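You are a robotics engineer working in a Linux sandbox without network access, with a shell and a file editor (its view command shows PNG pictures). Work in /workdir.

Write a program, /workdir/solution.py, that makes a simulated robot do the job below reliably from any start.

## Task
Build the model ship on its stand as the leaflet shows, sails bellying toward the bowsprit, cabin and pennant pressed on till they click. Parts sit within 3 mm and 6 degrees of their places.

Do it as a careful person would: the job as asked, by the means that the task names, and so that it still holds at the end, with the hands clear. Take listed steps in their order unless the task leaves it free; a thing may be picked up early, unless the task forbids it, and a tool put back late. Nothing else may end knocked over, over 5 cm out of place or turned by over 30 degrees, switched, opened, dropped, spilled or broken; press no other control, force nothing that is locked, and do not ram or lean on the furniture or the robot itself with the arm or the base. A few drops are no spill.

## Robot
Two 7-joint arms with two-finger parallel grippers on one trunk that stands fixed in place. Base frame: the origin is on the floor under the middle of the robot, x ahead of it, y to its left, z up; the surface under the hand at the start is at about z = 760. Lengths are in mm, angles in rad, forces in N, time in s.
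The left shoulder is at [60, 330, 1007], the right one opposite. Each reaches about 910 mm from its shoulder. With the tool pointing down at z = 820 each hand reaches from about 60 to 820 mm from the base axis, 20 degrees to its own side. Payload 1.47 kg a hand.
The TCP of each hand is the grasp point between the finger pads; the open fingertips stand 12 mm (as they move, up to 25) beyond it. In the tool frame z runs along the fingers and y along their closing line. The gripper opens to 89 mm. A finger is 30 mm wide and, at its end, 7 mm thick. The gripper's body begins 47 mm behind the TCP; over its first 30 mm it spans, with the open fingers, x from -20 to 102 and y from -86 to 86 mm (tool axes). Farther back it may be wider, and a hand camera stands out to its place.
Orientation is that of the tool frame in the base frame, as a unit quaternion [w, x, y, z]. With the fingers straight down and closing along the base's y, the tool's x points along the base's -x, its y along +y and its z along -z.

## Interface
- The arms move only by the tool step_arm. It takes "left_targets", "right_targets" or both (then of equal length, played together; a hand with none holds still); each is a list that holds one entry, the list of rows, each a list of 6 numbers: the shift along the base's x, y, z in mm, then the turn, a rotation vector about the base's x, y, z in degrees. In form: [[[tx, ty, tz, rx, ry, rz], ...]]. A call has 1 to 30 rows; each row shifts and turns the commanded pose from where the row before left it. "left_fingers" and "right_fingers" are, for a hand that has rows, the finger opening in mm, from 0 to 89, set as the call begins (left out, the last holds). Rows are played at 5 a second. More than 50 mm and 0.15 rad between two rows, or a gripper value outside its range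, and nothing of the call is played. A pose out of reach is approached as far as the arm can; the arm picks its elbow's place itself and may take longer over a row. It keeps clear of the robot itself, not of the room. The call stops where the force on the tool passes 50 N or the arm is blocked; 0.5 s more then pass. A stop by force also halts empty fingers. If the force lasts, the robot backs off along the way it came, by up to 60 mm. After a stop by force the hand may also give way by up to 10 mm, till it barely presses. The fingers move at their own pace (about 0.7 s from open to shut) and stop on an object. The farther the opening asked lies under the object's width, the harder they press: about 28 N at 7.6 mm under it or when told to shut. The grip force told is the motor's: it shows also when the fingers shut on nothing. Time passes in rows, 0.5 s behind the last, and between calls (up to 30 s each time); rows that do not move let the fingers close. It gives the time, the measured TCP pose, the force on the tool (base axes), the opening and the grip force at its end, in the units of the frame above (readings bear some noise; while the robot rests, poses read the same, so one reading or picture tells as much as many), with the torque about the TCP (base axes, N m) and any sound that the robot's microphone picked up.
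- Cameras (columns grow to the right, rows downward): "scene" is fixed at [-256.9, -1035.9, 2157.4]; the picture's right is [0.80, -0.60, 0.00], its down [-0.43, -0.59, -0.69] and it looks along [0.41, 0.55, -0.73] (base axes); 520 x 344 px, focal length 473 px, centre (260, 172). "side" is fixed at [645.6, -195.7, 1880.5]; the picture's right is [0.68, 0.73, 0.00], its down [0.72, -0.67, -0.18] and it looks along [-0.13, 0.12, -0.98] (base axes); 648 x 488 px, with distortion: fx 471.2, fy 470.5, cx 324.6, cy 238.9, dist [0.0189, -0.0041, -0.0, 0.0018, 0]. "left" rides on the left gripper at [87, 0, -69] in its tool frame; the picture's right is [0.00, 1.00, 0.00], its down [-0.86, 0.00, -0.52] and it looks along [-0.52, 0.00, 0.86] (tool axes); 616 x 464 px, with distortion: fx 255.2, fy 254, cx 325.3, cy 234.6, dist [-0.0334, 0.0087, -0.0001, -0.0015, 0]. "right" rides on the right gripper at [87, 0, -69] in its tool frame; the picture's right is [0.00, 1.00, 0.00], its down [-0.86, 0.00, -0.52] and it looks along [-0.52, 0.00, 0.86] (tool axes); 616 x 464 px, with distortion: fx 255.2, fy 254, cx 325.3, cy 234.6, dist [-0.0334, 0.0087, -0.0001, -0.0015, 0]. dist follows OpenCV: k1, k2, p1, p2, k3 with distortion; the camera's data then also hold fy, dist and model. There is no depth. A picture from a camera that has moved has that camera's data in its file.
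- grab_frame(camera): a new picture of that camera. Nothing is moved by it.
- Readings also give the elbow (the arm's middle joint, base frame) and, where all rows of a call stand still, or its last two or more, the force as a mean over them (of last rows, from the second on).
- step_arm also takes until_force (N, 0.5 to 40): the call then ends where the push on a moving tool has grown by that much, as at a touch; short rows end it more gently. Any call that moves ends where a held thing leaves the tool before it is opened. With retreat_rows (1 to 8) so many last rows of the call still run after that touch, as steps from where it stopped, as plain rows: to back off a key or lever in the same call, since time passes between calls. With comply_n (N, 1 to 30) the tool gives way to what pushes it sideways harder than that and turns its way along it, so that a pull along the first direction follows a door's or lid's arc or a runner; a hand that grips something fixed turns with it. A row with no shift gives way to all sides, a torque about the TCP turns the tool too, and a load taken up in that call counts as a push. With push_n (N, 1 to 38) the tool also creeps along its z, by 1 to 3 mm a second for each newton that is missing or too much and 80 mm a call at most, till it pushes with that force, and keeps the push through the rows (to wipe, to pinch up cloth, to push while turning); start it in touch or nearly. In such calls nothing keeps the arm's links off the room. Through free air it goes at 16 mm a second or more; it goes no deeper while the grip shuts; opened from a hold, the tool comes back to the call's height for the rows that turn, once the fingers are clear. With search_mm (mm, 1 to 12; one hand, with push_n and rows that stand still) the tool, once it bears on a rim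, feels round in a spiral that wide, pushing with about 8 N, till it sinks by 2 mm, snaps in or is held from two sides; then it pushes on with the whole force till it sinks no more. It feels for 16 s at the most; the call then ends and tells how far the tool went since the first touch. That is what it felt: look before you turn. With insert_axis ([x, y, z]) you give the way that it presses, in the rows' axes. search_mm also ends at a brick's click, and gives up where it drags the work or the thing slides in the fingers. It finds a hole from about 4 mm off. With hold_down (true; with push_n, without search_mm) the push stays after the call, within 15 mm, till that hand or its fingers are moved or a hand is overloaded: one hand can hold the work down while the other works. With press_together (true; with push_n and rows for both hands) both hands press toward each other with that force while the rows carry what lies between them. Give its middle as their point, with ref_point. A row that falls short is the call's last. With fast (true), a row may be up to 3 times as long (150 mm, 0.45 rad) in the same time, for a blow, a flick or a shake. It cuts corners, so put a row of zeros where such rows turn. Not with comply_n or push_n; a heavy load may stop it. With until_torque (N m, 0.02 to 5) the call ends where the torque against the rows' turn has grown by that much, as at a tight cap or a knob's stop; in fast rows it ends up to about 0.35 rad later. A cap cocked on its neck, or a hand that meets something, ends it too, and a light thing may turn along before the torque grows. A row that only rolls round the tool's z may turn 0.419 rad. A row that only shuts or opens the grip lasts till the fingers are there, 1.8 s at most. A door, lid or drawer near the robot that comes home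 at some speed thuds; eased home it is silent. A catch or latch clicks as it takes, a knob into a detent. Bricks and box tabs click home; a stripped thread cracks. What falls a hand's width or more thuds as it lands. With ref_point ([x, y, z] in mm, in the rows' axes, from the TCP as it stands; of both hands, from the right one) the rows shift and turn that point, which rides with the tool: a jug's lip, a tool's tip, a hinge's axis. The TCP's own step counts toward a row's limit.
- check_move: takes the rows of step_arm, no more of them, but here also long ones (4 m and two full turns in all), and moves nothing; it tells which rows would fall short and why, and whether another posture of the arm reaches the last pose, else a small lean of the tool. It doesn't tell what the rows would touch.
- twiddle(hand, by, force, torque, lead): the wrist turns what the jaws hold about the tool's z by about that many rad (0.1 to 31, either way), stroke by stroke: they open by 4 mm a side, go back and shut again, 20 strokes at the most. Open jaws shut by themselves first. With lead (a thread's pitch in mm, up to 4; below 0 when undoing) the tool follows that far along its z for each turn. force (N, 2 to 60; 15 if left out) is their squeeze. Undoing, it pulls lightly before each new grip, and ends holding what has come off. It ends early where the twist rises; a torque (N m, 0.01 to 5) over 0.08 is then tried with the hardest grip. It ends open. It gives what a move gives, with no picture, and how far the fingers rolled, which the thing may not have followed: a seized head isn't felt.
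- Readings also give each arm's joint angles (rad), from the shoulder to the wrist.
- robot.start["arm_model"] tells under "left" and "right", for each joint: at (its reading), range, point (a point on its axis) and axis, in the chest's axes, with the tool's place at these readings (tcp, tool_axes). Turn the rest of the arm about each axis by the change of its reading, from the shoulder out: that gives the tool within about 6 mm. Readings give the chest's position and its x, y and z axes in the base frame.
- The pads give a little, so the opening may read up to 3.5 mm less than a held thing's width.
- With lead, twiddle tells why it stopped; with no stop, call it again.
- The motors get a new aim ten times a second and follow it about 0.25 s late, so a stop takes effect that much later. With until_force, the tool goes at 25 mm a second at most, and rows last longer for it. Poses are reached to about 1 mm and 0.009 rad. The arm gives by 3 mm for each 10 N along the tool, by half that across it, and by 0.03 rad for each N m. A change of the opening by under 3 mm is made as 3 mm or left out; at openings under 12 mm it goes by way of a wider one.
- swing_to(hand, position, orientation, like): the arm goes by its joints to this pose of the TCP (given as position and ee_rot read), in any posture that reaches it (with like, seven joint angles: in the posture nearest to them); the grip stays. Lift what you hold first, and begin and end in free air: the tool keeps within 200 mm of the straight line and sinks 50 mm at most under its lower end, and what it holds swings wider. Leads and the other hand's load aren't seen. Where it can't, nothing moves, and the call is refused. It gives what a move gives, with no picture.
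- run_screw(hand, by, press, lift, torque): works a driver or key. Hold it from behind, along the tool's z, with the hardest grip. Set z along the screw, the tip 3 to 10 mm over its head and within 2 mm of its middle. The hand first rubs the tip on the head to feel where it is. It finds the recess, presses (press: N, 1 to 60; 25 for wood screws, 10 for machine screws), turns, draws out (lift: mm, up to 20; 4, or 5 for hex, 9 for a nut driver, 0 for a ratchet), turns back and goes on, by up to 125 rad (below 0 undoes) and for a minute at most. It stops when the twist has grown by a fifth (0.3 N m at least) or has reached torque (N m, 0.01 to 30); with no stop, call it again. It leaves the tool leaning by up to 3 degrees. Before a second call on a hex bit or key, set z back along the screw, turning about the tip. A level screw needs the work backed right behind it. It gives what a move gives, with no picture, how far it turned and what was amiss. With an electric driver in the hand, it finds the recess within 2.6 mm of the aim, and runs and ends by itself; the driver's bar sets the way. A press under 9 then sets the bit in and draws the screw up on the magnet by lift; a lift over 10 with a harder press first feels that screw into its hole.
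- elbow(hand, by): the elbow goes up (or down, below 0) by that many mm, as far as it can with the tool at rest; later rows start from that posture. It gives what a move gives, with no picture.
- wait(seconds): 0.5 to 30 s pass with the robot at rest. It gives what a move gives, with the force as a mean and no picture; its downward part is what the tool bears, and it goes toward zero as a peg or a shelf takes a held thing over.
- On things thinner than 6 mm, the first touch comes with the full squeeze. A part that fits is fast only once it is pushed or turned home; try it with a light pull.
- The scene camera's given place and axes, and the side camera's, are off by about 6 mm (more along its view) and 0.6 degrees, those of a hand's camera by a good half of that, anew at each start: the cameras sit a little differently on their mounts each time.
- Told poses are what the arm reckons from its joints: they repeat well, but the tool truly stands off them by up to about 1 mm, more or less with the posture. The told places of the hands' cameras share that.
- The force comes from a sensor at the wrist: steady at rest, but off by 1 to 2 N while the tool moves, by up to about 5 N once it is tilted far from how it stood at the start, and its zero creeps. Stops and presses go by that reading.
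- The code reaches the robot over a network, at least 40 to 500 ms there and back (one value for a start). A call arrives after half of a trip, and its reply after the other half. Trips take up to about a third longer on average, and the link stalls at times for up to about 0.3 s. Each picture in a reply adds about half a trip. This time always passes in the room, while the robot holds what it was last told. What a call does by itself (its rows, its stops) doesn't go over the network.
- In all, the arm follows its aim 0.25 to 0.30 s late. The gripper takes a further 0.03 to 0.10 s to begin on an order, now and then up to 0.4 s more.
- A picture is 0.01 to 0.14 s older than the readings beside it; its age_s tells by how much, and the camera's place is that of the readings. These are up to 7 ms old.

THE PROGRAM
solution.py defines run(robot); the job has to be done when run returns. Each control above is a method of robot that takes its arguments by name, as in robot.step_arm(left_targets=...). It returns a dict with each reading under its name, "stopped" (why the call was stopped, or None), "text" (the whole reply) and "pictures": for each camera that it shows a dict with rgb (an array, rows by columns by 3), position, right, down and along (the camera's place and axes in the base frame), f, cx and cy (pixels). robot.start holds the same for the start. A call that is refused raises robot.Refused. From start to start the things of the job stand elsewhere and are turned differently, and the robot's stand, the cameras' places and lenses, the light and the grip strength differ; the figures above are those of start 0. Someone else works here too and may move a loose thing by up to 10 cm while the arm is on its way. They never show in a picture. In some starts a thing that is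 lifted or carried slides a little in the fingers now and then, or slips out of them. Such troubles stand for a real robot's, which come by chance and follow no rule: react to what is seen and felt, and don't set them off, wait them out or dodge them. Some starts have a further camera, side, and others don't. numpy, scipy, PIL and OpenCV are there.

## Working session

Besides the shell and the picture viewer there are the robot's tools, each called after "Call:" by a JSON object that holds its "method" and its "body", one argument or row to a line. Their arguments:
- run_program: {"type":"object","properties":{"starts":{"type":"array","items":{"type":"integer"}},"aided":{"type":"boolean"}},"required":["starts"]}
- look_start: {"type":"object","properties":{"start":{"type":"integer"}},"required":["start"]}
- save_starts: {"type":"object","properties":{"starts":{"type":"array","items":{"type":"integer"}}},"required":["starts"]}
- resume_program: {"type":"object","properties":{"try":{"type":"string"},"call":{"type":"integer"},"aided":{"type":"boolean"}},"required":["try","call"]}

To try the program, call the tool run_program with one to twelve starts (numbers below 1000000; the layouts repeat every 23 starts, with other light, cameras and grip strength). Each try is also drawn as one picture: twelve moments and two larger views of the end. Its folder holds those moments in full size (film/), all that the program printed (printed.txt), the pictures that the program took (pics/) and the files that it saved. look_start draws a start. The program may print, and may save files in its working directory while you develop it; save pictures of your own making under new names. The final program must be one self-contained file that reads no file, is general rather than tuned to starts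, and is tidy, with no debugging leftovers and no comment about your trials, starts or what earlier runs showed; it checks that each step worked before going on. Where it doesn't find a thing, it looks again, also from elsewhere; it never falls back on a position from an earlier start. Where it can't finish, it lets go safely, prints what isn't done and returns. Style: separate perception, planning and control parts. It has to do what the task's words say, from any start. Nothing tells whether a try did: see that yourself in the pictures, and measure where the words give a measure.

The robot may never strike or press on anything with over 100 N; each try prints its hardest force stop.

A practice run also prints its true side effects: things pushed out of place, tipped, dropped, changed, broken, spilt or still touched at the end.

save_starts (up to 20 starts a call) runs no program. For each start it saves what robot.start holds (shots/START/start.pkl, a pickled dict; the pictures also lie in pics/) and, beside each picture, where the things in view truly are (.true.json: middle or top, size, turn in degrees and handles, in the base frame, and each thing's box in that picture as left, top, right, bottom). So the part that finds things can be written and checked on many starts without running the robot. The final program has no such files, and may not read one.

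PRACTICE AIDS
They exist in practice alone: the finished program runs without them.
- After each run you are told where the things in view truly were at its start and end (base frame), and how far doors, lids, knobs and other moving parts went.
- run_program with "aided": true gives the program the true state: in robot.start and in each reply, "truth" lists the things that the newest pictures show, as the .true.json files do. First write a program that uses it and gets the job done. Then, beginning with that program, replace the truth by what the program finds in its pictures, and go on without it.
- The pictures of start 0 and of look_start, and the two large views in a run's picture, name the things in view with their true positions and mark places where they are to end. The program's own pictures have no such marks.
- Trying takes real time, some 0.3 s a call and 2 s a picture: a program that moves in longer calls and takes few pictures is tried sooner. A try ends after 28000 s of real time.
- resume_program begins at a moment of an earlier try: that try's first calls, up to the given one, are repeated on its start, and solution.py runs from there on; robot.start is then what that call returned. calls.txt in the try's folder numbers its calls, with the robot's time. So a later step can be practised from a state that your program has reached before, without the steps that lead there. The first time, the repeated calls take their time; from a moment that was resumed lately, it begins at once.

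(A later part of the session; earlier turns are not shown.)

```bash
cd /workdir; ls; ls src runs; wc -l src/*.py; cat src/a_geometry.py src/b_shapes.py
```

```text
calib_sift.py
data.py
dev_base.py
kin.py
label.py
label0.py
lib.py
m1.py
mount0.pkl
pal.py
pics
runs
shots
solution.py
src
start0
t1.py
t2.py
t3.py
t4.py
t5.py
t6.py
t7.py
truth.py
tune.py
v
vw.py
runs:
003_start0
004_start0
005_start0
006_start0
007_start0
008_start0
009_start0
010_start1
010_start11
010_start13
010_start16
010_start17
010_start2
010_start20
010_start4
010_start6
010_start7

src:
a_geometry.py
b_shapes.py
c_vision.py
c_vision2.py
  189 src/a_geometry.py
  152 src/b_shapes.py
  305 src/c_vision.py
  152 src/c_vision2.py
  798 total
"""Builds the model ship on its stand with two arms and their hand cameras.

Parts of this file: geometry, the shapes of the things, perception, planning, control, the job.
Lengths are in mm, forces in N. A pose is a 4x4 matrix.
"""
import itertools
from dataclasses import dataclass, field

import cv2
import numpy as np
from scipy.spatial import ConvexHull
from scipy.spatial.transform import Rotation

# ======================================================================================
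# Geometry
# ======================================================================================

X, Y, Z = np.eye(3)
HANDS = ("left", "right")


def pose_of(axes=None, place=(0, 0, 0)):
    pose = np.eye(4)
    if axes is not None:
        pose[:3, :3] = axes
    pose[:3, 3] = place
    return pose


def shift(x=0.0, y=0.0, z=0.0):
    return pose_of(place=(x, y, z))


def turn(axis, degrees):
    return pose_of(Rotation.from_rotvec(np.asarray(axis) * np.radians(degrees)).as_matrix())


def inverse(pose):
    return pose_of(pose[:3, :3].T, -pose[:3, :3].T @ pose[:3, 3])


def carry(pose, points):
    return np.asarray(points) @ pose[:3, :3].T + pose[:3, 3]


def motion(step, pivot=(0, 0, 0)):
    """The pose that turns by step[3:] (rad) about the pivot and shifts by step[:3]."""
    axes = Rotation.from_rotvec(step[3:]).as_matrix()
    return pose_of(axes, step[:3] + pivot - axes @ pivot)


def step_between(start, end):
    """Shift of the origin and rotation vector (rad) that lead from one pose to another."""
    spin = Rotation.from_matrix(end[:3, :3] @ start[:3, :3].T).as_rotvec()
    return np.r_[end[:3, 3] - start[:3, 3], spin]


def gap_between(start, end):
    """Distance and angle (degrees) between two poses."""
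    step = step_between(start, end)
    return np.linalg.norm(step[:3]), np.degrees(np.linalg.norm(step[3:]))


def blend(start, end, share):
    return motion(step_between(start, end) * share, start[:3, 3]) @ start


def heading(pose):
    return np.degrees(np.arctan2(pose[1, 0], pose[0, 0]))


def lean(pose):
    return np.degrees(np.arccos(np.clip(pose[2, 2], -1, 1)))


def unit(vectors):
    return vectors / np.maximum(np.linalg.norm(vectors, axis=-1, keepdims=True), 1e-9)


def box(*spans):
    """Corner points of a box; each span is its limits, or half its size about zero."""
    return np.array(list(itertools.product(*[(-s, s) if np.isscalar(s) else s for s in spans])), float)


def lathe(profile, at=(0, 0, 0), sides=20):
    """Corner points of a turned body; the profile lists (height, radius)."""
    angles = np.arange(sides) * 2 * np.pi / sides
    grow = 2 / (1 + np.cos(np.pi / sides))
    return at + np.array([(grow * r * np.cos(a), grow * r * np.sin(a), z)
                          for z, r in profile for a in angles])


def rod(start, end, start_radius, end_radius=None):
    along = np.subtract(end, start)
    axes = Rotation.align_vectors([along], [Z])[0].as_matrix()
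    profile = [(0, start_radius), (np.linalg.norm(along), end_radius or start_radius)]
    return lathe(profile, sides=10) @ axes.T + start


@dataclass
class Piece:
    """A convex piece of one colour; exact tells from 0 to 1 how far its outline can be relied on."""
    name: str
    colour: str
    points: np.ndarray
    exact: float = 1.0


class Shape:
    """A rigid thing made of convex pieces."""

    def __init__(self, pieces):
        self.pieces = pieces
        planes, self.first_plane, ends, sides, owner = [], [], [], [], []
        for index, piece in enumerate(pieces):
            hull = ConvexHull(piece.points)
            _, kept, face = np.unique(hull.equations.round(4), axis=0,
                                      return_index=True, return_inverse=True)
            face = face.ravel() + len(planes)
            self.first_plane.append(len(planes))
            planes.extend(hull.equations[kept])
            for one, corners in enumerate(hull.simplices):
                for corner, other in enumerate(hull.neighbors[one]):
                    if one < other and face[one] != face[other]:
                        ends.append(piece.points[np.delete(corners, corner)])
                        sides.append((face[one], face[other]))
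                        owner.append(index)
        self.planes = np.array(planes, np.float32)
        self.edge_ends, self.edge_sides, self.edge_piece = map(np.array, (ends, sides, owner))
        self.exact = np.array([piece.exact for piece in pieces])
        self.corners = np.vstack([piece.points for piece in pieces])
        self.centre = (self.corners.min(0) + self.corners.max(0)) / 2
        self.radius = np.linalg.norm(self.corners - self.centre, axis=1).max()

    def cast(self, origin, rays):
        """For rays from one origin: how far each goes till it hits, and which piece it hits."""
        reach = np.full(len(rays), np.inf)
        piece = np.zeros(len(rays), int)
        near = np.linalg.norm(np.cross(unit(rays), self.centre - origin), axis=1) < self.radius
        if near.any():
            slope = rays[near].astype(np.float32) @ self.planes[:, :3].T
            slope[np.abs(slope) < 1e-9] = 1e-9
            cross = -(self.planes @ np.r_[origin, 1]).astype(np.float32) / slope
            enter = np.maximum.reduceat(np.where(slope < 0, cross, -np.inf), self.first_plane, axis=1)
            leave = np.minimum.reduceat(np.where(slope > 0, cross, np.inf), self.first_plane, axis=1)
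            enter[(enter > leave) | (enter <= 0)] = np.inf
            reach[near], piece[near] = enter.min(1), enter.argmin(1)
        return reach, piece

    def distance(self, points):
        """How far points are from the thing at least; below zero inside it."""
        height = np.asarray(points, np.float32) @ self.planes[:, :3].T + self.planes[:, 3]
        return np.maximum.reduceat(height, self.first_plane, axis=1).min(1)

    def outline(self, eye, spacing):
        """Points on the pieces' silhouettes as seen from the eye, a given angle apart.

        Gives the points, the outward normals of the planes through the eye that touch the
        pieces there, and the pieces.
        """
        facing = self.planes @ np.r_[eye, 1] > 0
        chosen = (facing[self.edge_sides[:, 0]] != facing[self.edge_sides[:, 1]]) & (self.exact[self.edge_piece] > 0)
        start, end = self.edge_ends[chosen].transpose(1, 0, 2)
        normal = np.cross(unit(start - eye), unit(end - eye))
        total = np.r_[0, np.cumsum(np.linalg.norm(normal, axis=1) + 1e-12)]
        at = np.arange(spacing / 2, total[-1], spacing)
        edge = np.searchsorted(total, at) - 1
        share = (at - total[edge]) / np.diff(total)[edge]
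        outward = self.planes[self.edge_sides[chosen], :3].sum(1)
        normal = unit(normal) * np.sign((normal * outward).sum(1))[:, None]
        points = start[edge] + share[:, None] * (end - start)[edge]
        return points, normal[edge], self.edge_piece[chosen][edge]

    def skin(self, spacing):
        """Points all over the outer surface, with their normals and pieces."""
        random = np.random.default_rng(0)
        points, normals, owner = [], [], []
        for index, piece in enumerate(self.pieces):
            hull = ConvexHull(piece.points)
            corners = piece.points[hull.simplices]
            area = np.linalg.norm(np.cross(corners[:, 1] - corners[:, 0], corners[:, 2] - corners[:, 0]), axis=1)
            count = int(np.ceil(hull.area / spacing ** 2))
            face = random.choice(len(area), count, p=area / area.sum())
            points.append(np.einsum("nc,ncd->nd", random.dirichlet(np.ones(3), count), corners[face]))
            normals.append(hull.equations[face, :3])
            owner.append(np.full(count, index))
        points, normals, owner = map(np.concatenate, (points, normals, owner))
        outer = self.distance(points + 0.3 * normals) > 0
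        return points[outer], normals[outer], owner[outer]


# ======================================================================================
# The shapes of the things
# ======================================================================================

TABLE = 760.0
BOARD = TABLE + 9
KEEL = 35.04
DECK = 44.46
BRACE = -25.18
STUDS = {"cabin": -94.27, "bowsprit": 91.75}
MAST_HOLES = {"tall mast": 1.71, "middle mast": 50.69, "short mast": -47.24}
MAST_HEIGHTS = {"tall mast": 183.10, "middle mast": 148.02, "short mast": 113.13}
# Each sail: the height and half length of its yard, and the height of its foot.
SAILS = {"tall mast": [(73.77, 43.82, 37.98), (115.44, 35.80, 79.65), (157.05, 27.81, 121.33)],
         "middle mast": [(77.12, 40.74, 37.99), (122.06, 32.70, 82.99)],
         "short mast": [(87.13, 37.78, 38.15)]}
# Half the hull's beam at the deck, from stern to bow.
DECK_LINE = np.array([(-125, 18.65), (-100, 22.38), (-70, 25.11), (-40, 26.24), (0, 26.51), (30, 26.31),
                      (50, 25.19), (70, 22.43), (90, 17.31), (110, 8.72), (125, 0.51)])


def post(half, base, tip, chamfer):
    """A square post with a chamfered tip."""
    shoulder = tip - np.sign(tip - base) * chamfer
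    return np.vstack([box(half, half, (base, shoulder)), box(half - chamfer, half - chamfer, (tip,))])


def sheet(corners, half):
    return np.vstack([np.add(corners, half * Y), np.add(corners, -half * Y)])


def stand_shape():
    slab = 18.57
    pieces = [Piece("slab", "white", box(99.51, 41.97, (0, slab))),
              Piece("plate", "brass", box(40, (-42.9, -42), (3, 15)), 0)]
    for x, radius in ((-45.15, 2.82), (40.03, 4.31)):
        foot, waist, flange, top = 10.58, (26.35, 5.49), 10.39, 48.23
        for name, profile in (("foot", [(slab, foot), (22.28, foot), waist]),
                              ("flange", [waist, (34.68, flange), (KEEL, flange)]),
                              ("pin", [(KEEL, radius), (top - 2, radius), (top, radius - 1.5)])):
            pieces.append(Piece(name, "brass", lathe(profile, (x, 0, 0))))
    return Shape(pieces)


def hull_ring(z, inset=0.0):
    """The hull's outline at a height."""
    length = np.interp(z, (0, 11, 26, 45), (0.81, 0.89, 0.96, 1))
    beam = np.interp(z, (0, 11, 26, 34, 45), (0.4, 0.72, 0.94, 0.99, 1))
    x, y = (DECK_LINE * (length, beam)).T
    x, y = np.clip(x, x[0] + inset, x[-1] - 2 * inset), np.maximum(y - inset * np.hypot(1, np.gradient(y, x)), 0)
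    return np.c_[np.r_[x, x], np.r_[y, -y], np.full(2 * len(x), z)]


def hull_shape():
    bands = (("red", 0, 11), ("brown", 11, 26), ("white", 26, 34), ("brown", 34, DECK))
    pieces = [Piece("side", colour, np.vstack([hull_ring(low), hull_ring(high)]), 0) for colour, low, high in bands]
    deck = hull_ring(DECK, 0.85)
    pieces.append(Piece("deck", "oak", np.vstack([deck - 0.1 * Z, deck + 0.02 * Z])))
    hole = 5.26
    pieces += [Piece("hole", "black", box(hole, hole, 0.05) + (x, 0, DECK)) for x in MAST_HOLES.values()]
    pieces += [Piece("stud", "navy", post(6.02, 0, 8.16, 1.80) + (STUDS["cabin"], 0, DECK)),
               Piece("stud", "red", post(4.03, 0, 9.50, 1.40) + (STUDS["bowsprit"], 0, DECK))]
    return Shape(pieces)


def cabin_shape():
    eaves, wall, pitch = 21.76, 20.86, 12.97
    pieces = [Piece("walls", "navy", box(21.74, wall, (0, eaves))),
              Piece("roof", "oak", box(23.57, 22.34, (eaves, 25.87))),
              Piece("socket", "black", box(6, 6, 0.05), 0)]
    window = box(4.36, wall + 0.2, (7.99, 17.39))
    return Shape(pieces + [Piece("window", "yellow", window + place * pitch * X) for place in (-1, 0, 1)])


def bowsprit_shape():
    spar_end, head, stay_end = (59.60, 0, 29.59), (7.83, 0, 59.43), (58.94, 0, 30.60)
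    return Shape([Piece("block", "red", box((-11, 16.56), 8.84, (0, 16.48))),
                  Piece("spar", "brown", rod((12, 0, 9.93), spar_end, 3.02, 1.69)),
                  Piece("staff", "brown", rod((7.72, 0, 16), head, 0.62)),
                  Piece("stay", "brown", rod(stay_end, head, 0.70)),
                  Piece("jib", "cream", sheet([(58, 0, 31), (15, 0, 58), (18, 0, 18)], 0.4), 0)])


def pennant_shape():
    cap, staff, neck = 7.42, 1.69, 18.13
    return Shape([Piece("cap", "yellow", lathe([(0, cap), (13.23, cap), (neck, staff)])),
                  Piece("staff", "yellow", lathe([(neck - 1, staff), (39.34, staff)], sides=10)),
                  Piece("flag", "red", sheet([(1, 0, 25.42), (1, 0, 39.03), (30.11, 0, 32.63)], 0.17))])


def sail_pieces(top, half, foot):
    """A sail under its yard as flat patches: three across, and three down with the stripe between."""
    drops = (0, 0.38, 0.63, 1)
    pieces = []
    for band, column in itertools.product(range(3), range(3)):
        across, drop = box(np.linspace(-1, 1, 4)[column:column + 2], drops[band:band + 2]).T
        belly = 6.50 + 12.92 * (1 - 0.61 * across ** 2) * np.sin(2.47 * drop)
        width = across * (half - 4.32 + 6.48 * drop)
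        height = top - 1.54 + drop * (foot + 4.08 * (1 - across ** 2) - top)
        patch = np.c_[belly, width, height]
        pieces.append(Piece("sail", "red" if band == 1 else "cream", np.vstack([patch, patch + 0.3 * X]), 0.3))
    return pieces


def mast_shape(name):
    top, knob, collar = MAST_HEIGHTS[name], 8.00, 12.05
    knob_profile = [(top - 22.12, 3.90), (top - 17.95, knob), (top - 1, knob), (top, knob - 0.8)]
    pieces = [Piece("peg", "oak", post(5.05, 0, -16.85, 2.15)),
              Piece("collar", "brown", lathe([(0, collar), (2.82, collar), (5.34, 5)])),
              Piece("shaft", "brown", lathe([(5, 3.82), (top - 21, 3.16)])),
              Piece("knob", "white" if name == "tall mast" else "oak", lathe(knob_profile))]
    if name == "tall mast":
        pin, tip = 2.85, top + 9.89
        pieces.append(Piece("pin", "brass", lathe([(top, pin), (tip - 1.5, pin), (tip, pin - 1)], sides=12)))
    rigging = []
    for height, half, foot in SAILS[name]:
        yard = rod(-half * Y, half * Y, 1.59) + (5.71, 0, height)
        rigging += [Piece("yard", "brown", yard)] + sail_pieces(height, half, foot)
    for piece in rigging:
        piece.points = carry(turn(Z, BRACE), piece.points)
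    return Shape(pieces + rigging)


def board_shape():
    return Shape([Piece("board", "wood", box(154.39, 118.64, (0, BOARD - TABLE)))])


def fingertip(opening):
    """How far the fingertips stand beyond the TCP."""
    return np.sqrt(52 ** 2 - ((opening - 21) / 2) ** 2) - 27.3


def gripper_shape(opening):
    tip, half = fingertip(opening), opening / 2
    pieces = [Piece("body", "white", np.vstack([box((-22, 28), 51, (-47,)), box(37, 51, (-80, -150))]), 0),
              Piece("plug", "black", box((-55, -30), 17, (-112, -78)), 0),
              Piece("camera", "black", np.vstack([box((73, 106), 15, (-95, -66)), box((37,), 15, (-125, -105))]), 0),
              Piece("wrist", "white", lathe([(-285, 40), (-150, 40)], sides=8), 0)]
    pad = np.vstack([box(15, (half + 1.5, half + 8.00), (tip - 39, tip - 1.06)), box(13.90, (half,), (tip - 38, tip - 1.44))])
    back = box(6.69, (half + 6, half + 15.15), (tip - 45, tip - 9.61))
    knuckle = box(10, (half + 4, half + 20), (tip - 56, tip - 40))
    link = np.vstack([box(8, (half + 4, half + 20), (tip - 45,)), box(8, (10, 52 + 0.37 * opening), (-65, -42))])
    for side in (-1, 1):
        pieces += [Piece(name, "black", points * (1, side, 1), float(name in ("pad", "back")))
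                   for name, points in (("pad", pad), ("back", back), ("knuckle", knuckle), ("link", link))]
    return Shape(pieces)


SHAPES = {"stand": stand_shape(), "hull": hull_shape(), "cabin": cabin_shape(), "bowsprit": bowsprit_shape(),
          "pennant": pennant_shape(), "board": board_shape(), **{name: mast_shape(name) for name in MAST_HOLES}}
```

```bash
cd /workdir; cat src/c_vision.py src/c_vision2.py
```

```text
# ======================================================================================
# Perception
# ======================================================================================

# For each colour: a dim and a bright shade of it, and how far its two colour ratios stray.
PALETTE = {"white": ((153, 151, 151), (235, 240, 242), (0.07, 0.09)),
           "wood": ((128, 106, 71), (207, 187, 141), (0.05, 0.06)),
           "cloth": ((9, 40, 91), (18, 73, 151), (0.15, 0.07)),
           "oak": ((120, 80, 35), (200, 155, 80), (0.06, 0.10)),
           "brown": ((46, 24, 15), (103, 69, 55), (0.12, 0.13)),
           "red": ((130, 22, 16), (215, 54, 49), (0.21, 0.11)),
           "navy": ((15, 13, 21), (42, 46, 84), (0.10, 0.19)),
           "black": ((5, 2, 1), (38, 36, 35), (0.14, 0.10)),
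           "yellow": ((119, 77, 13), (223, 187, 52), (0.09, 0.24)),
           "brass": ((93, 56, 5), (175, 133, 34), (0.08, 0.21)),
           "cream": ((120, 103, 78), (215, 208, 184), (0.07, 0.09))}
COLOURS = list(PALETTE)
UNKNOWN = len(COLOURS)


def tone(rgb):
    """Brightness and two colour ratios, as logarithms, with the camera's soft highlights undone."""
    rgb = np.minimum(np.asarray(rgb, np.float32), 255)
    red, green, blue = np.moveaxis(np.log((rgb + 12) / np.sqrt(275 - rgb)), -1, 0)
    return np.stack([(red + green + blue) / 3, red - green, blue - green], -1)


DIM, BRIGHT = (tone([entry[k] for entry in PALETTE.values()]) for k in (0, 1))
RATIO_STRAY = np.array([entry[2] for entry in PALETTE.values()], np.float32)


def unlikeness(rgb, codes):
    """How many usual strays (squared) shades are off the colours with these codes."""
    off, half = tone(rgb) - (DIM + BRIGHT)[codes] / 2, (BRIGHT - DIM)[codes] / 2
    level = off[..., :1] / half[..., :1]
    ratios = (off - level.clip(-1.5, 1.5) * half)[..., 1:] / RATIO_STRAY[codes]
    return level[..., 0] ** 2 + (ratios ** 2).sum(-1)


def colour_codes(shape):
    return np.array([COLOURS.index(piece.colour) for piece in shape.pieces])


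class Camera:
    """A hand's camera, with what has been learnt about its seat and its colour cast."""

    def __init__(self, hand):
        self.hand = hand
        self.error = np.zeros(6)
        self.certainty = np.diag(1 / np.array([3.0] * 3 + [0.006] * 3) ** 2)
        self.gain = np.ones(3)

    def balance(self, views):
        """Sets the colour gain so that cloth and boards get their usual colours."""
        spots = box(np.arange(430, 760, 12), np.arange(-600, 600, 12), (TABLE,))
        shades = []
        for view in views:
            pixels = view.pixels(carry(inverse(view.eye()), spots))
            shades.append(view.sample(pixels[None, view.covers(pixels, 20)])[0])
        shades = np.vstack(shades)[:, None]
        ground = [COLOURS.index(colour) for colour in ("cloth", "wood", "white")]
        for step in (0.1, 0.03, 0.01):
            gains = self.gain * np.exp(step * box(range(-3, 4), (0,), range(-3, 4)))
            likeness = [np.log(((1 + unlikeness(shades * gain, ground) / 8) ** -4).sum(1) + 0.01).sum() for gain in gains]
            self.gain = gains[np.argmax(likeness)]


class View:
    """A picture without distortion, and where both hands were when it was taken."""

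    def __init__(self, camera, picture, tools, openings):
        self.camera, self.hand, self.tools, self.openings = camera, camera.hand, tools, openings
        self.focal = picture["f"]
        self.centre = np.array([picture["cx"], picture["cy"]])
        lens = np.array([[self.focal, 0, picture["cx"]], [0, picture.get("fy", self.focal), picture["cy"]], [0, 0, 1]])
        plain = lens.copy()
        plain[1, 1] = self.focal
        self.size = picture["rgb"].shape[1::-1]
        maps = cv2.initUndistortRectifyMap(lens, np.array(picture.get("dist", [0.0] * 5)), None, plain,
                                           self.size, cv2.CV_32FC1)
        self.image = cv2.remap(np.asarray(picture["rgb"], np.float32), *maps, cv2.INTER_CUBIC,
                               borderMode=cv2.BORDER_REPLICATE).clip(0, 255)
        axes = Rotation.from_matrix(np.c_[picture["right"], picture["down"], picture["along"]]).as_matrix()
        self.seat = inverse(tools[self.hand]) @ pose_of(axes, picture["position"])
        self.stray = np.zeros(6)

    def tool(self, hand):
        """A tool's pose; the camera's own one with the arm's stray from its reading."""
        return self.tools[hand] @ motion(self.stray) if hand == self.hand else self.tools[hand]

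    def eye(self):
        return self.tool(self.hand) @ self.seat @ motion(self.camera.error)

    def pixels(self, points):
        """Where points of the camera's frame show."""
        return self.centre + self.focal * points[..., :2] / np.maximum(points[..., 2:], 1)

    def rays(self, pixels):
        return np.c_[(pixels - self.centre) / self.focal, np.ones(len(pixels))]

    def covers(self, pixels, margin):
        return ((pixels > margin) & (pixels < np.array(self.size) - 1 - margin)).all(-1)

    def sample(self, pixels):
        return cv2.remap(self.image, pixels.astype(np.float32), None, cv2.INTER_LINEAR,
                         borderMode=cv2.BORDER_REPLICATE)


@dataclass(eq=False)
class Body:
    """A thing at a pose: in the room, or in the tool frame of the hand that holds it."""
    shape: Shape
    pose: np.ndarray
    hand: str = None

    def seen_from(self, view):
        return inverse(view.eye()) @ (view.tool(self.hand) @ self.pose if self.hand else self.pose)


def first_hits(view, bodies, pixels):
    """Depth, body and piece that the rays through these pixels meet first."""
    rays = view.rays(pixels)
    depth = np.full(len(rays), np.inf)
    owner, piece = np.full(len(rays), -1), np.zeros(len(rays), int)
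    for index, body in enumerate(bodies):
        eye = inverse(body.seen_from(view))
        reach, hit = body.shape.cast(eye[:3, 3], rays @ eye[:3, :3].T)
        nearer = reach < depth
        depth[nearer], owner[nearer], piece[nearer] = reach[nearer], index, hit[nearer]
    return depth, owner, piece


class Outline:
    """The colour borders that a body should show in a view, and the borders found near them."""

    def __init__(self, view, body, others, spacing=3.0):
        self.view, self.body = view, body
        seen = body.seen_from(view)
        points, normals, pieces = body.shape.outline(inverse(seen)[:3, 3], spacing / view.focal)
        near = carry(seen, points)
        normals = unit((normals @ seen[:3, :3].T)[:, :2])
        pixels = view.pixels(near)
        keep = (near[:, 2] > 20) & view.covers(pixels, 4)
        points, normals, pieces, pixels, depth = (a[keep] for a in (points, normals, pieces, pixels, near[:, 2]))
        bodies = [body] + others
        hits = first_hits(view, bodies, np.vstack([pixels + side * normals for side in (-0.3, 1.2, -2.5)]))
        depths, owners, hit_pieces = (a.reshape(3, -1) for a in hits)
        beyond, exact = np.full(len(points), UNKNOWN), np.zeros(len(points), bool)
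        for index, other in enumerate(bodies):
            here = owners[1] == index
            beyond[here] = colour_codes(other.shape)[hit_pieces[1, here]]
            exact[here] = other.shape.exact[hit_pieces[1, here]] == 1
        inside = colour_codes(body.shape)[pieces]
        hidden = ((depths < depth - 3) & (owners != 0))[1:].any(0)
        keep = (owners[0] == 0) & (hit_pieces[0] == pieces) & (beyond != inside) & ~hidden
        self.points, self.normals, self.pieces, self.inside, self.beyond = (
            a[keep] for a in (points, normals, pieces, inside, np.where(exact, beyond, UNKNOWN)))
        self.targets = pixels[keep]
        self.trust = np.zeros(keep.sum())

    def match(self, span):
        """Looks across each border point, up to span pixels, for the border that suits best."""
        view = self.view
        if not len(self.points):
            return
        pixels = view.pixels(carry(self.body.seen_from(view), self.points))
        steps = np.arange(-span - 2, span + 2.1, 0.5)
        line = pixels[:, None] + steps[:, None] * self.normals[:, None]
        along = (self.normals[:, ::-1] * (-1, 1))[:, None]
        rgb = sum(view.sample(line + side * along) for side in (-1, 0, 1)) * view.camera.gain / 3
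        rise = np.linalg.norm(rgb[:, 2:] - rgb[:, :-2], axis=-1)[:, 2:-2]
        before, slope, after = rise[:, :-2], rise[:, 1:-1], rise[:, 2:]
        inner, outer = rgb[:, 1:-7], rgb[:, 7:-1]
        contrast = np.linalg.norm(inner - outer, axis=-1) / (np.linalg.norm(inner + outer, axis=-1) / 2 + 40)
        own, own_outer = (unlikeness(side, self.inside[:, None]) for side in (inner, outer))
        beyond = np.minimum(self.beyond, UNKNOWN - 1)[:, None]
        other = np.where(self.beyond[:, None] < UNKNOWN, unlikeness(outer, beyond), 0)
        suits = (1 + own / 25) ** -2 * (1 + other / 40) ** -1 / (1 + np.exp(np.clip((own - own_outer) / 3 - 1, -9, 9)))
        score = (slope > before) * (slope >= after) * suits * contrast ** 2 / (contrast ** 2 + 0.12 ** 2)
        rows = np.arange(len(score))
        best = (score * np.exp(-(steps[4:-4] / span) ** 2)).argmax(1)
        bend = np.maximum((2 * slope - before - after)[rows, best], 1e-6)
        offset = steps[4:-4][best] + np.clip(0.25 * (after - before)[rows, best] / bend, -0.25, 0.25)
        self.targets = pixels + offset[:, None] * self.normals
        self.trust = score[rows, best]

    def misses(self):
        """How far the found borders are from the model's (pixels), the points as the camera sees them,
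        and how a point's move changes its miss."""
        near = carry(self.body.seen_from(self.view), self.points)
        miss = ((self.targets - self.view.pixels(near)) * self.normals).sum(1)
        pull = np.c_[self.normals, -(self.normals * near[:, :2]).sum(1) / near[:, 2]] * self.view.focal / near[:, 2:]
        return miss, near, pull

    def agreement(self):
        """For each border point, from 0 to 1: whether the picture shows it where the model has it."""
        return np.minimum(2 * self.trust, 1) * np.exp(-(self.misses()[0] / 1.5) ** 2)


def leverage(points, pull, frame, pivot=(0, 0, 0)):
    """How the misses change with a motion in a frame, about a pivot of that frame."""
    return np.c_[pull @ frame[:3, :3], np.cross(points - carry(frame, pivot), pull) @ frame[:3, :3]]


@dataclass
class Slack:
    """How far a body may be off its believed pose: shifts (mm) and turns (degrees) about a pivot."""
    shifts: tuple
    turns: tuple
    pivot: np.ndarray = None

    def weights(self):
        return 1 / np.r_[np.broadcast_to(self.shifts, 3), np.radians(np.broadcast_to(self.turns, 3))] ** 2


ARM_STRAY = Slack(0.5, 0.06)
GRIPPERS = {}


def gripper(opening):
    key = 89 if opening > 88 else round(max(opening, 0) * 2) / 2
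    if key not in GRIPPERS:
        GRIPPERS[key] = gripper_shape(key)
    return GRIPPERS[key]


def hands_in(view):
    return [Body(gripper(view.openings[hand]), np.eye(4), hand) for hand in HANDS]


def fit(views, movable, scenery=(), spans=(9, 6, 4, 3, 2), calibrate=False):
    """Moves bodies till their outlines lie on the borders in the views.

    movable maps each body to its slack. The arm's stray in each view is found along with them,
    and with calibrate the cameras' seats too. Gives the outlines as they end.
    """
    bodies = list(movable)
    cameras = list({view.hand: view.camera for view in views}.values()) if calibrate else []
    slot = {id(item): slice(6 * i, 6 * i + 6) for i, item in enumerate(bodies + list(views) + cameras)}
    size = 6 * len(slot)
    pivots = {body: carry(body.pose, body.shape.centre) if slack.pivot is None else slack.pivot
              for body, slack in movable.items()}
    prior, moved = np.zeros((size, size)), np.zeros(size)
    for item, weights in ([(body, np.diag(movable[body].weights())) for body in bodies]
                          + [(view, np.diag(ARM_STRAY.weights())) for view in views]
                          + [(camera, camera.certainty) for camera in cameras]):
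        prior[slot[id(item)], slot[id(item)]] = weights
    for view in views:
        view.stray = np.zeros(6)
    for span in spans:
        outlines = []
        for view in views:
            present = bodies + list(scenery) + hands_in(view)
            measured = bodies + [body for body in present[-2:] if calibrate and body.hand == view.hand]
            outlines += [Outline(view, body, [other for other in present if other is not body]) for body in measured]
        for outline in outlines:
            outline.match(span)
        for _ in range(3):
            system, goal = prior.copy(), -prior @ moved
            for outline in outlines:
                view, body = outline.view, outline.body
                miss, points, pull = outline.misses()
                rows = np.zeros((len(miss), size))
                room = inverse(view.eye())
                if body in movable:
                    frame = room @ view.tool(body.hand) if body.hand else room
                    rows[:, slot[id(body)]] = leverage(points, pull, frame, pivots[body] + moved[slot[id(body)]][:3])
                if body.hand != view.hand:
                    rows[:, slot[id(view)]] = -leverage(points, pull, room @ view.tool(view.hand))
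                if calibrate:
                    rows[:, slot[id(view.camera)]] = -leverage(points, pull, np.eye(4))
                weight = outline.trust * body.shape.exact[outline.pieces] / (1 + (miss / (0.3 * span)) ** 2) ** 2 / (0.35 * span) ** 2
                if body not in movable:
                    weight /= len(views)
                system += rows.T @ (rows * weight[:, None])
                goal += rows.T @ (miss * weight)
            step = np.linalg.solve(system, goal)
            for body in bodies:
                body.pose = motion(step[slot[id(body)]], pivots[body] + moved[slot[id(body)]][:3]) @ body.pose
            for view in views:
                view.stray = view.stray + step[slot[id(view)]]
            for camera in cameras:
                camera.error = camera.error + step[slot[id(camera)]]
            moved += step
    for camera in cameras:
        camera.certainty = np.linalg.inv(np.linalg.inv(system)[slot[id(camera)], slot[id(camera)]])
    return outlines


def agreement(outlines):
    """The share of the outlines' points that the pictures bear out, and how many there are."""
    points = np.concatenate([outline.agreement() for outline in outlines] + [[]])
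    return points.sum() / (len(points) + 5), len(points)


def calibrate_on_fingers(camera, views):
    """Finds how a camera sits on its hand from where its open fingers show."""
    unsure, trials = camera.certainty, []
    for start in itertools.product((-4, 0, 4), (-4, 0, 4), (-7, 0, 7)):
        camera.error, camera.certainty = np.r_[start, 0.0, 0.0, 0.0], unsure
        trials.append((agreement(fit(views[:2], {}, spans=(8, 5, 3), calibrate=True))[0], camera.error))
    camera.error, camera.certainty = max(trials, key=lambda trial: trial[0])[1] * (1, 1, 1, 0, 0, 0), unsure
    fit(views, {}, spans=(5, 3, 2), calibrate=True)


def colour_evidence(view, known, patch):
    """For each pixel of the halved picture and each colour: how much it speaks for that colour.

    Colours count little where they spread much wider than patch (mm), and pixels that the
    hands or known things fill speak for nothing.
    """
    levels = np.arange(4, 256, 8, dtype=np.float32)
    shades = np.stack(np.meshgrid(levels, levels, levels, indexing="ij"), -1)[..., None, :]
    likeness = (1 + unlikeness(shades * view.camera.gain, np.arange(UNKNOWN)) / 8) ** -4
    ground = np.isin(COLOURS, ("wood", "cloth", "white"))
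    rivals = (likeness * ground).sum(-1, keepdims=True) - likeness * ground + 0.02
    table = (likeness / (likeness + rivals)).astype(np.float32)
    half = (view.size[0] // 2, view.size[1] // 2)
    shares = table[tuple(np.moveaxis(view.image.astype(np.uint8) // 8, -1, 0))]
    shares = shares.reshape(half[1], 2, half[0], 2, -1).mean((1, 3))
    width = int(2 * patch * view.focal / max(view.eye()[2, 3] - TABLE, 100)) | 1
    evidence = shares - np.maximum(cv2.blur(shares, (width, width)), 0.25)
    filled = np.zeros(half[::-1], np.uint8)
    for body in known + hands_in(view):
        for piece in body.shape.pieces:
            points = carry(body.seen_from(view), piece.points)
            if points[:, 2].min() > 10:
                cv2.fillConvexPoly(filled, cv2.convexHull((view.pixels(points) / 2).astype(np.int32)), 1)
    evidence[filled > 0] = -0.05
    return evidence


class Probes:
    """Points on a shape, spread evenly over its colours, at which pictures are asked for those colours."""

    def __init__(self, shape, count=120):
        points, normals, pieces = shape.skin(shape.radius / 40)
        codes = colour_codes(shape)[pieces]
        weight = np.bincount(codes)[codes] ** -0.6 * np.maximum(shape.exact[pieces], 0.3)
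        chosen = np.random.default_rng(0).choice(len(points), count, replace=False, p=weight / weight.sum())
        self.points, self.normals, self.codes = points[chosen], normals[chosen], codes[chosen]
        self.ways = unit(np.array([way for way in itertools.product((-1, 0, 1), repeat=3) if any(way)], float))
        self.shown = np.array([shape.cast(shape.centre + 400 * way, self.points - shape.centre - 400 * way)[0] > 0.995
                               for way in self.ways]) & (self.ways @ self.normals.T > 0.15)

    def score(self, axes, places, views, maps, count):
        total, seen = np.zeros(len(axes)), np.zeros(len(axes))
        points, codes = self.points[:count].T.astype(np.float32), self.codes[:count]
        for view, evidence in zip(views, maps):
            room = inverse(view.eye())
            turned, origins = room[:3, :3] @ axes, carry(room, places)
            here = np.flatnonzero((origins[:, 2] > 30) & view.covers(view.pixels(origins), -100))
            turned, origins = turned[here].astype(np.float32), origins[here].astype(np.float32)
            near = (turned.reshape(-1, 3) @ points).reshape(len(here), 3, count) + origins[..., None]
            scale = np.float32(view.focal / 2) / np.maximum(near[:, 2], 1)
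            column, row = ((near[:, k] * scale + np.float32(view.centre[k] / 2 + 0.25)).astype(np.int32) for k in (0, 1))
            height, width = evidence.shape[:2]
            shown = self.shown[(-np.einsum("nij,ni->nj", turned, origins) @ self.ways.T).argmax(1), :count]
            inside = (column >= 0) & (column < width) & (row >= 0) & (row < height)
            found = evidence[row.clip(0, height - 1), column.clip(0, width - 1), codes]
            total[here] += (found * (shown & inside)).sum(1) / (shown.sum(1) + 0.1 * count)
            seen[here] += (shown & inside).sum(1) / (shown.sum(1) + 1)
        return total / (seen + 0.7)


def random_attitudes(random, count, rest, wobble):
    """Orientations near a resting one, at any heading; wobble is how far they stray (degrees)."""
    spin = Rotation.from_rotvec(np.outer(random.uniform(-np.pi, np.pi, count), Z))
    stray = Rotation.from_rotvec(random.normal(size=(count, 3)) * np.radians(wobble) * (1, 1, 0))
    return (spin * stray).as_matrix() @ rest[:3, :3]


def distinct(axes, places, scores, count, apart=10.0):
    """The indices of the best poses that differ from each other."""
    chosen = []
    for index in np.argsort(-scores)[:600]:
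        same = ((np.linalg.norm(places[chosen] - places[index], axis=1) < apart)
                & ((axes[chosen] * axes[index]).sum((1, 2)) > 2.8))
        if not same.any() and len(chosen) < count:
            chosen.append(index)
    return chosen


@dataclass
class Habit:
    """How a thing tends to lie about: its telling colours, the size of their patches, its resting
    attitudes, each with its wobble (degrees), and the heights of its lowest point."""
    colours: tuple
    patch: float
    rests: list
    heights: tuple = (TABLE - 1, BOARD + 3)


def within(points, region, margin=0.0):
    return ((points[..., :2] > np.subtract(region[0], margin)) & (points[..., :2] < np.add(region[1], margin))).all(-1)


def search(views, name, habit, region, known=(), tries=120000, count=8):
    """The poses at which a thing's colours suit the views best; region is two corners about its middle."""
    shape, random = SHAPES[name], np.random.default_rng(1)
    probes = Probes(shape)
    sharp = [colour_evidence(view, list(known), habit.patch) for view in views]
    soft = [cv2.GaussianBlur(cv2.dilate(evidence, np.ones((3, 3))), (0, 0), 1) for evidence in sharp]
    rim = shape.corners[ConvexHull(shape.corners).vertices]
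    all_axes, all_places = [np.zeros((0, 3, 3))], [np.zeros((0, 3))]
    share = tries // (len(views) * len(habit.colours) * len(habit.rests))
    for (view, evidence), colour in itertools.product(zip(views, sharp), habit.colours):
        eye, code = view.eye(), COLOURS.index(colour)
        rows, columns = np.nonzero(evidence[..., code] > 0.2)
        rays = view.rays(2.0 * np.c_[columns, rows] + 0.5) @ eye[:3, :3].T
        down = rays[:, 2] < -0.2
        ground = eye[:3, 3] + rays[down] * (BOARD + 20 - eye[2, 3]) / rays[down, 2:]
        rays = rays[down][within(ground, region, shape.radius)]
        for rest, wobble in habit.rests if len(rays) else ():
            axes = random_attitudes(random, share, rest, wobble)
            arm = np.einsum("nij,nj->ni", axes, random.choice(probes.points[probes.codes == code], share))
            height = random.uniform(*habit.heights, share) - (axes[:, 2] @ rim.T).min(1) + arm[:, 2]
            ray = random.choice(rays, share)
            all_axes.append(axes)
            all_places.append(eye[:3, 3] + ray * ((height - eye[2, 3]) / ray[:, 2])[:, None] - arm)
    axes, places = np.vstack(all_axes), np.vstack(all_places)
    allowed = within(places + axes @ shape.centre, region)
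    if not allowed.any():
        return []
    axes, places = axes[allowed], places[allowed]
    chosen = distinct(axes, places + axes @ shape.centre, probes.score(axes, places, views, soft, 50), 40)
    axes, places = axes[chosen], places[chosen]
    tilt = min(1.0, max(wobble for _, wobble in habit.rests) / 5)
    for size in (6, 5, 4, 3, 3, 2.5, 2, 1.5, 1.5, 1):
        jitter = random.normal(size=(len(axes), 60, 6)) * size * random.uniform(0, 1, (len(axes), 60, 1))
        jitter[:, 0] = 0
        spin = jitter[..., 3:] * (tilt, tilt, 1) / np.minimum(shape.radius, 40)
        new_axes = Rotation.from_rotvec(spin.reshape(-1, 3)).as_matrix() @ np.repeat(axes, 60, 0)
        middles = (places + axes @ shape.centre)[:, None] + jitter[..., :3]
        new_places = middles.reshape(-1, 3) - new_axes @ shape.centre
        lowest = new_places[:, 2] + (new_axes[:, 2] @ rim.T).min(1)
        new_places[:, 2] += lowest.clip(*habit.heights) - lowest
        scores = probes.score(new_axes, new_places, views, soft if size > 3 else sharp, len(probes.points))
        best = scores.reshape(-1, 60).argmax(1) + 60 * np.arange(len(axes))
        axes, places, scores = new_axes[best], new_places[best], scores[best]
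    middles = places + axes @ shape.centre
    return [(pose_of(axes[i], places[i]), scores[i])
            for i in distinct(axes, middles, scores, count) if within(middles[i], region, 10)]


UPRIGHT = np.eye(4)
SAILS_DOWN = turn(Y, 90) @ turn(Z, -BRACE)
ON_ITS_SIDE = [(turn(Y, 90) @ turn(Z, spin), 12) for spin in (-90, 90, 180)]
HABITS = {"board": Habit(("wood",), 400, [(UPRIGHT, 0)], (TABLE, TABLE)),
          "stand": Habit(("brass",), 150, [(UPRIGHT, 0)], (TABLE, TABLE)),
          "hull": Habit(("oak",), 100, [(UPRIGHT, 0)], (BOARD, BOARD)),
          "cabin": Habit(("oak", "navy"), 50, [(UPRIGHT, 6)]),
          "bowsprit": Habit(("red",), 25, [(UPRIGHT, 4)]),
          "pennant": Habit(("yellow", "red"), 20, [(UPRIGHT, 0), (UPRIGHT, 4)] + ON_ITS_SIDE),
          **{name: Habit(("brown",), 20, [(SAILS_DOWN, 12)], (TABLE - 6, BOARD + 20)) for name in MAST_HOLES}}
```

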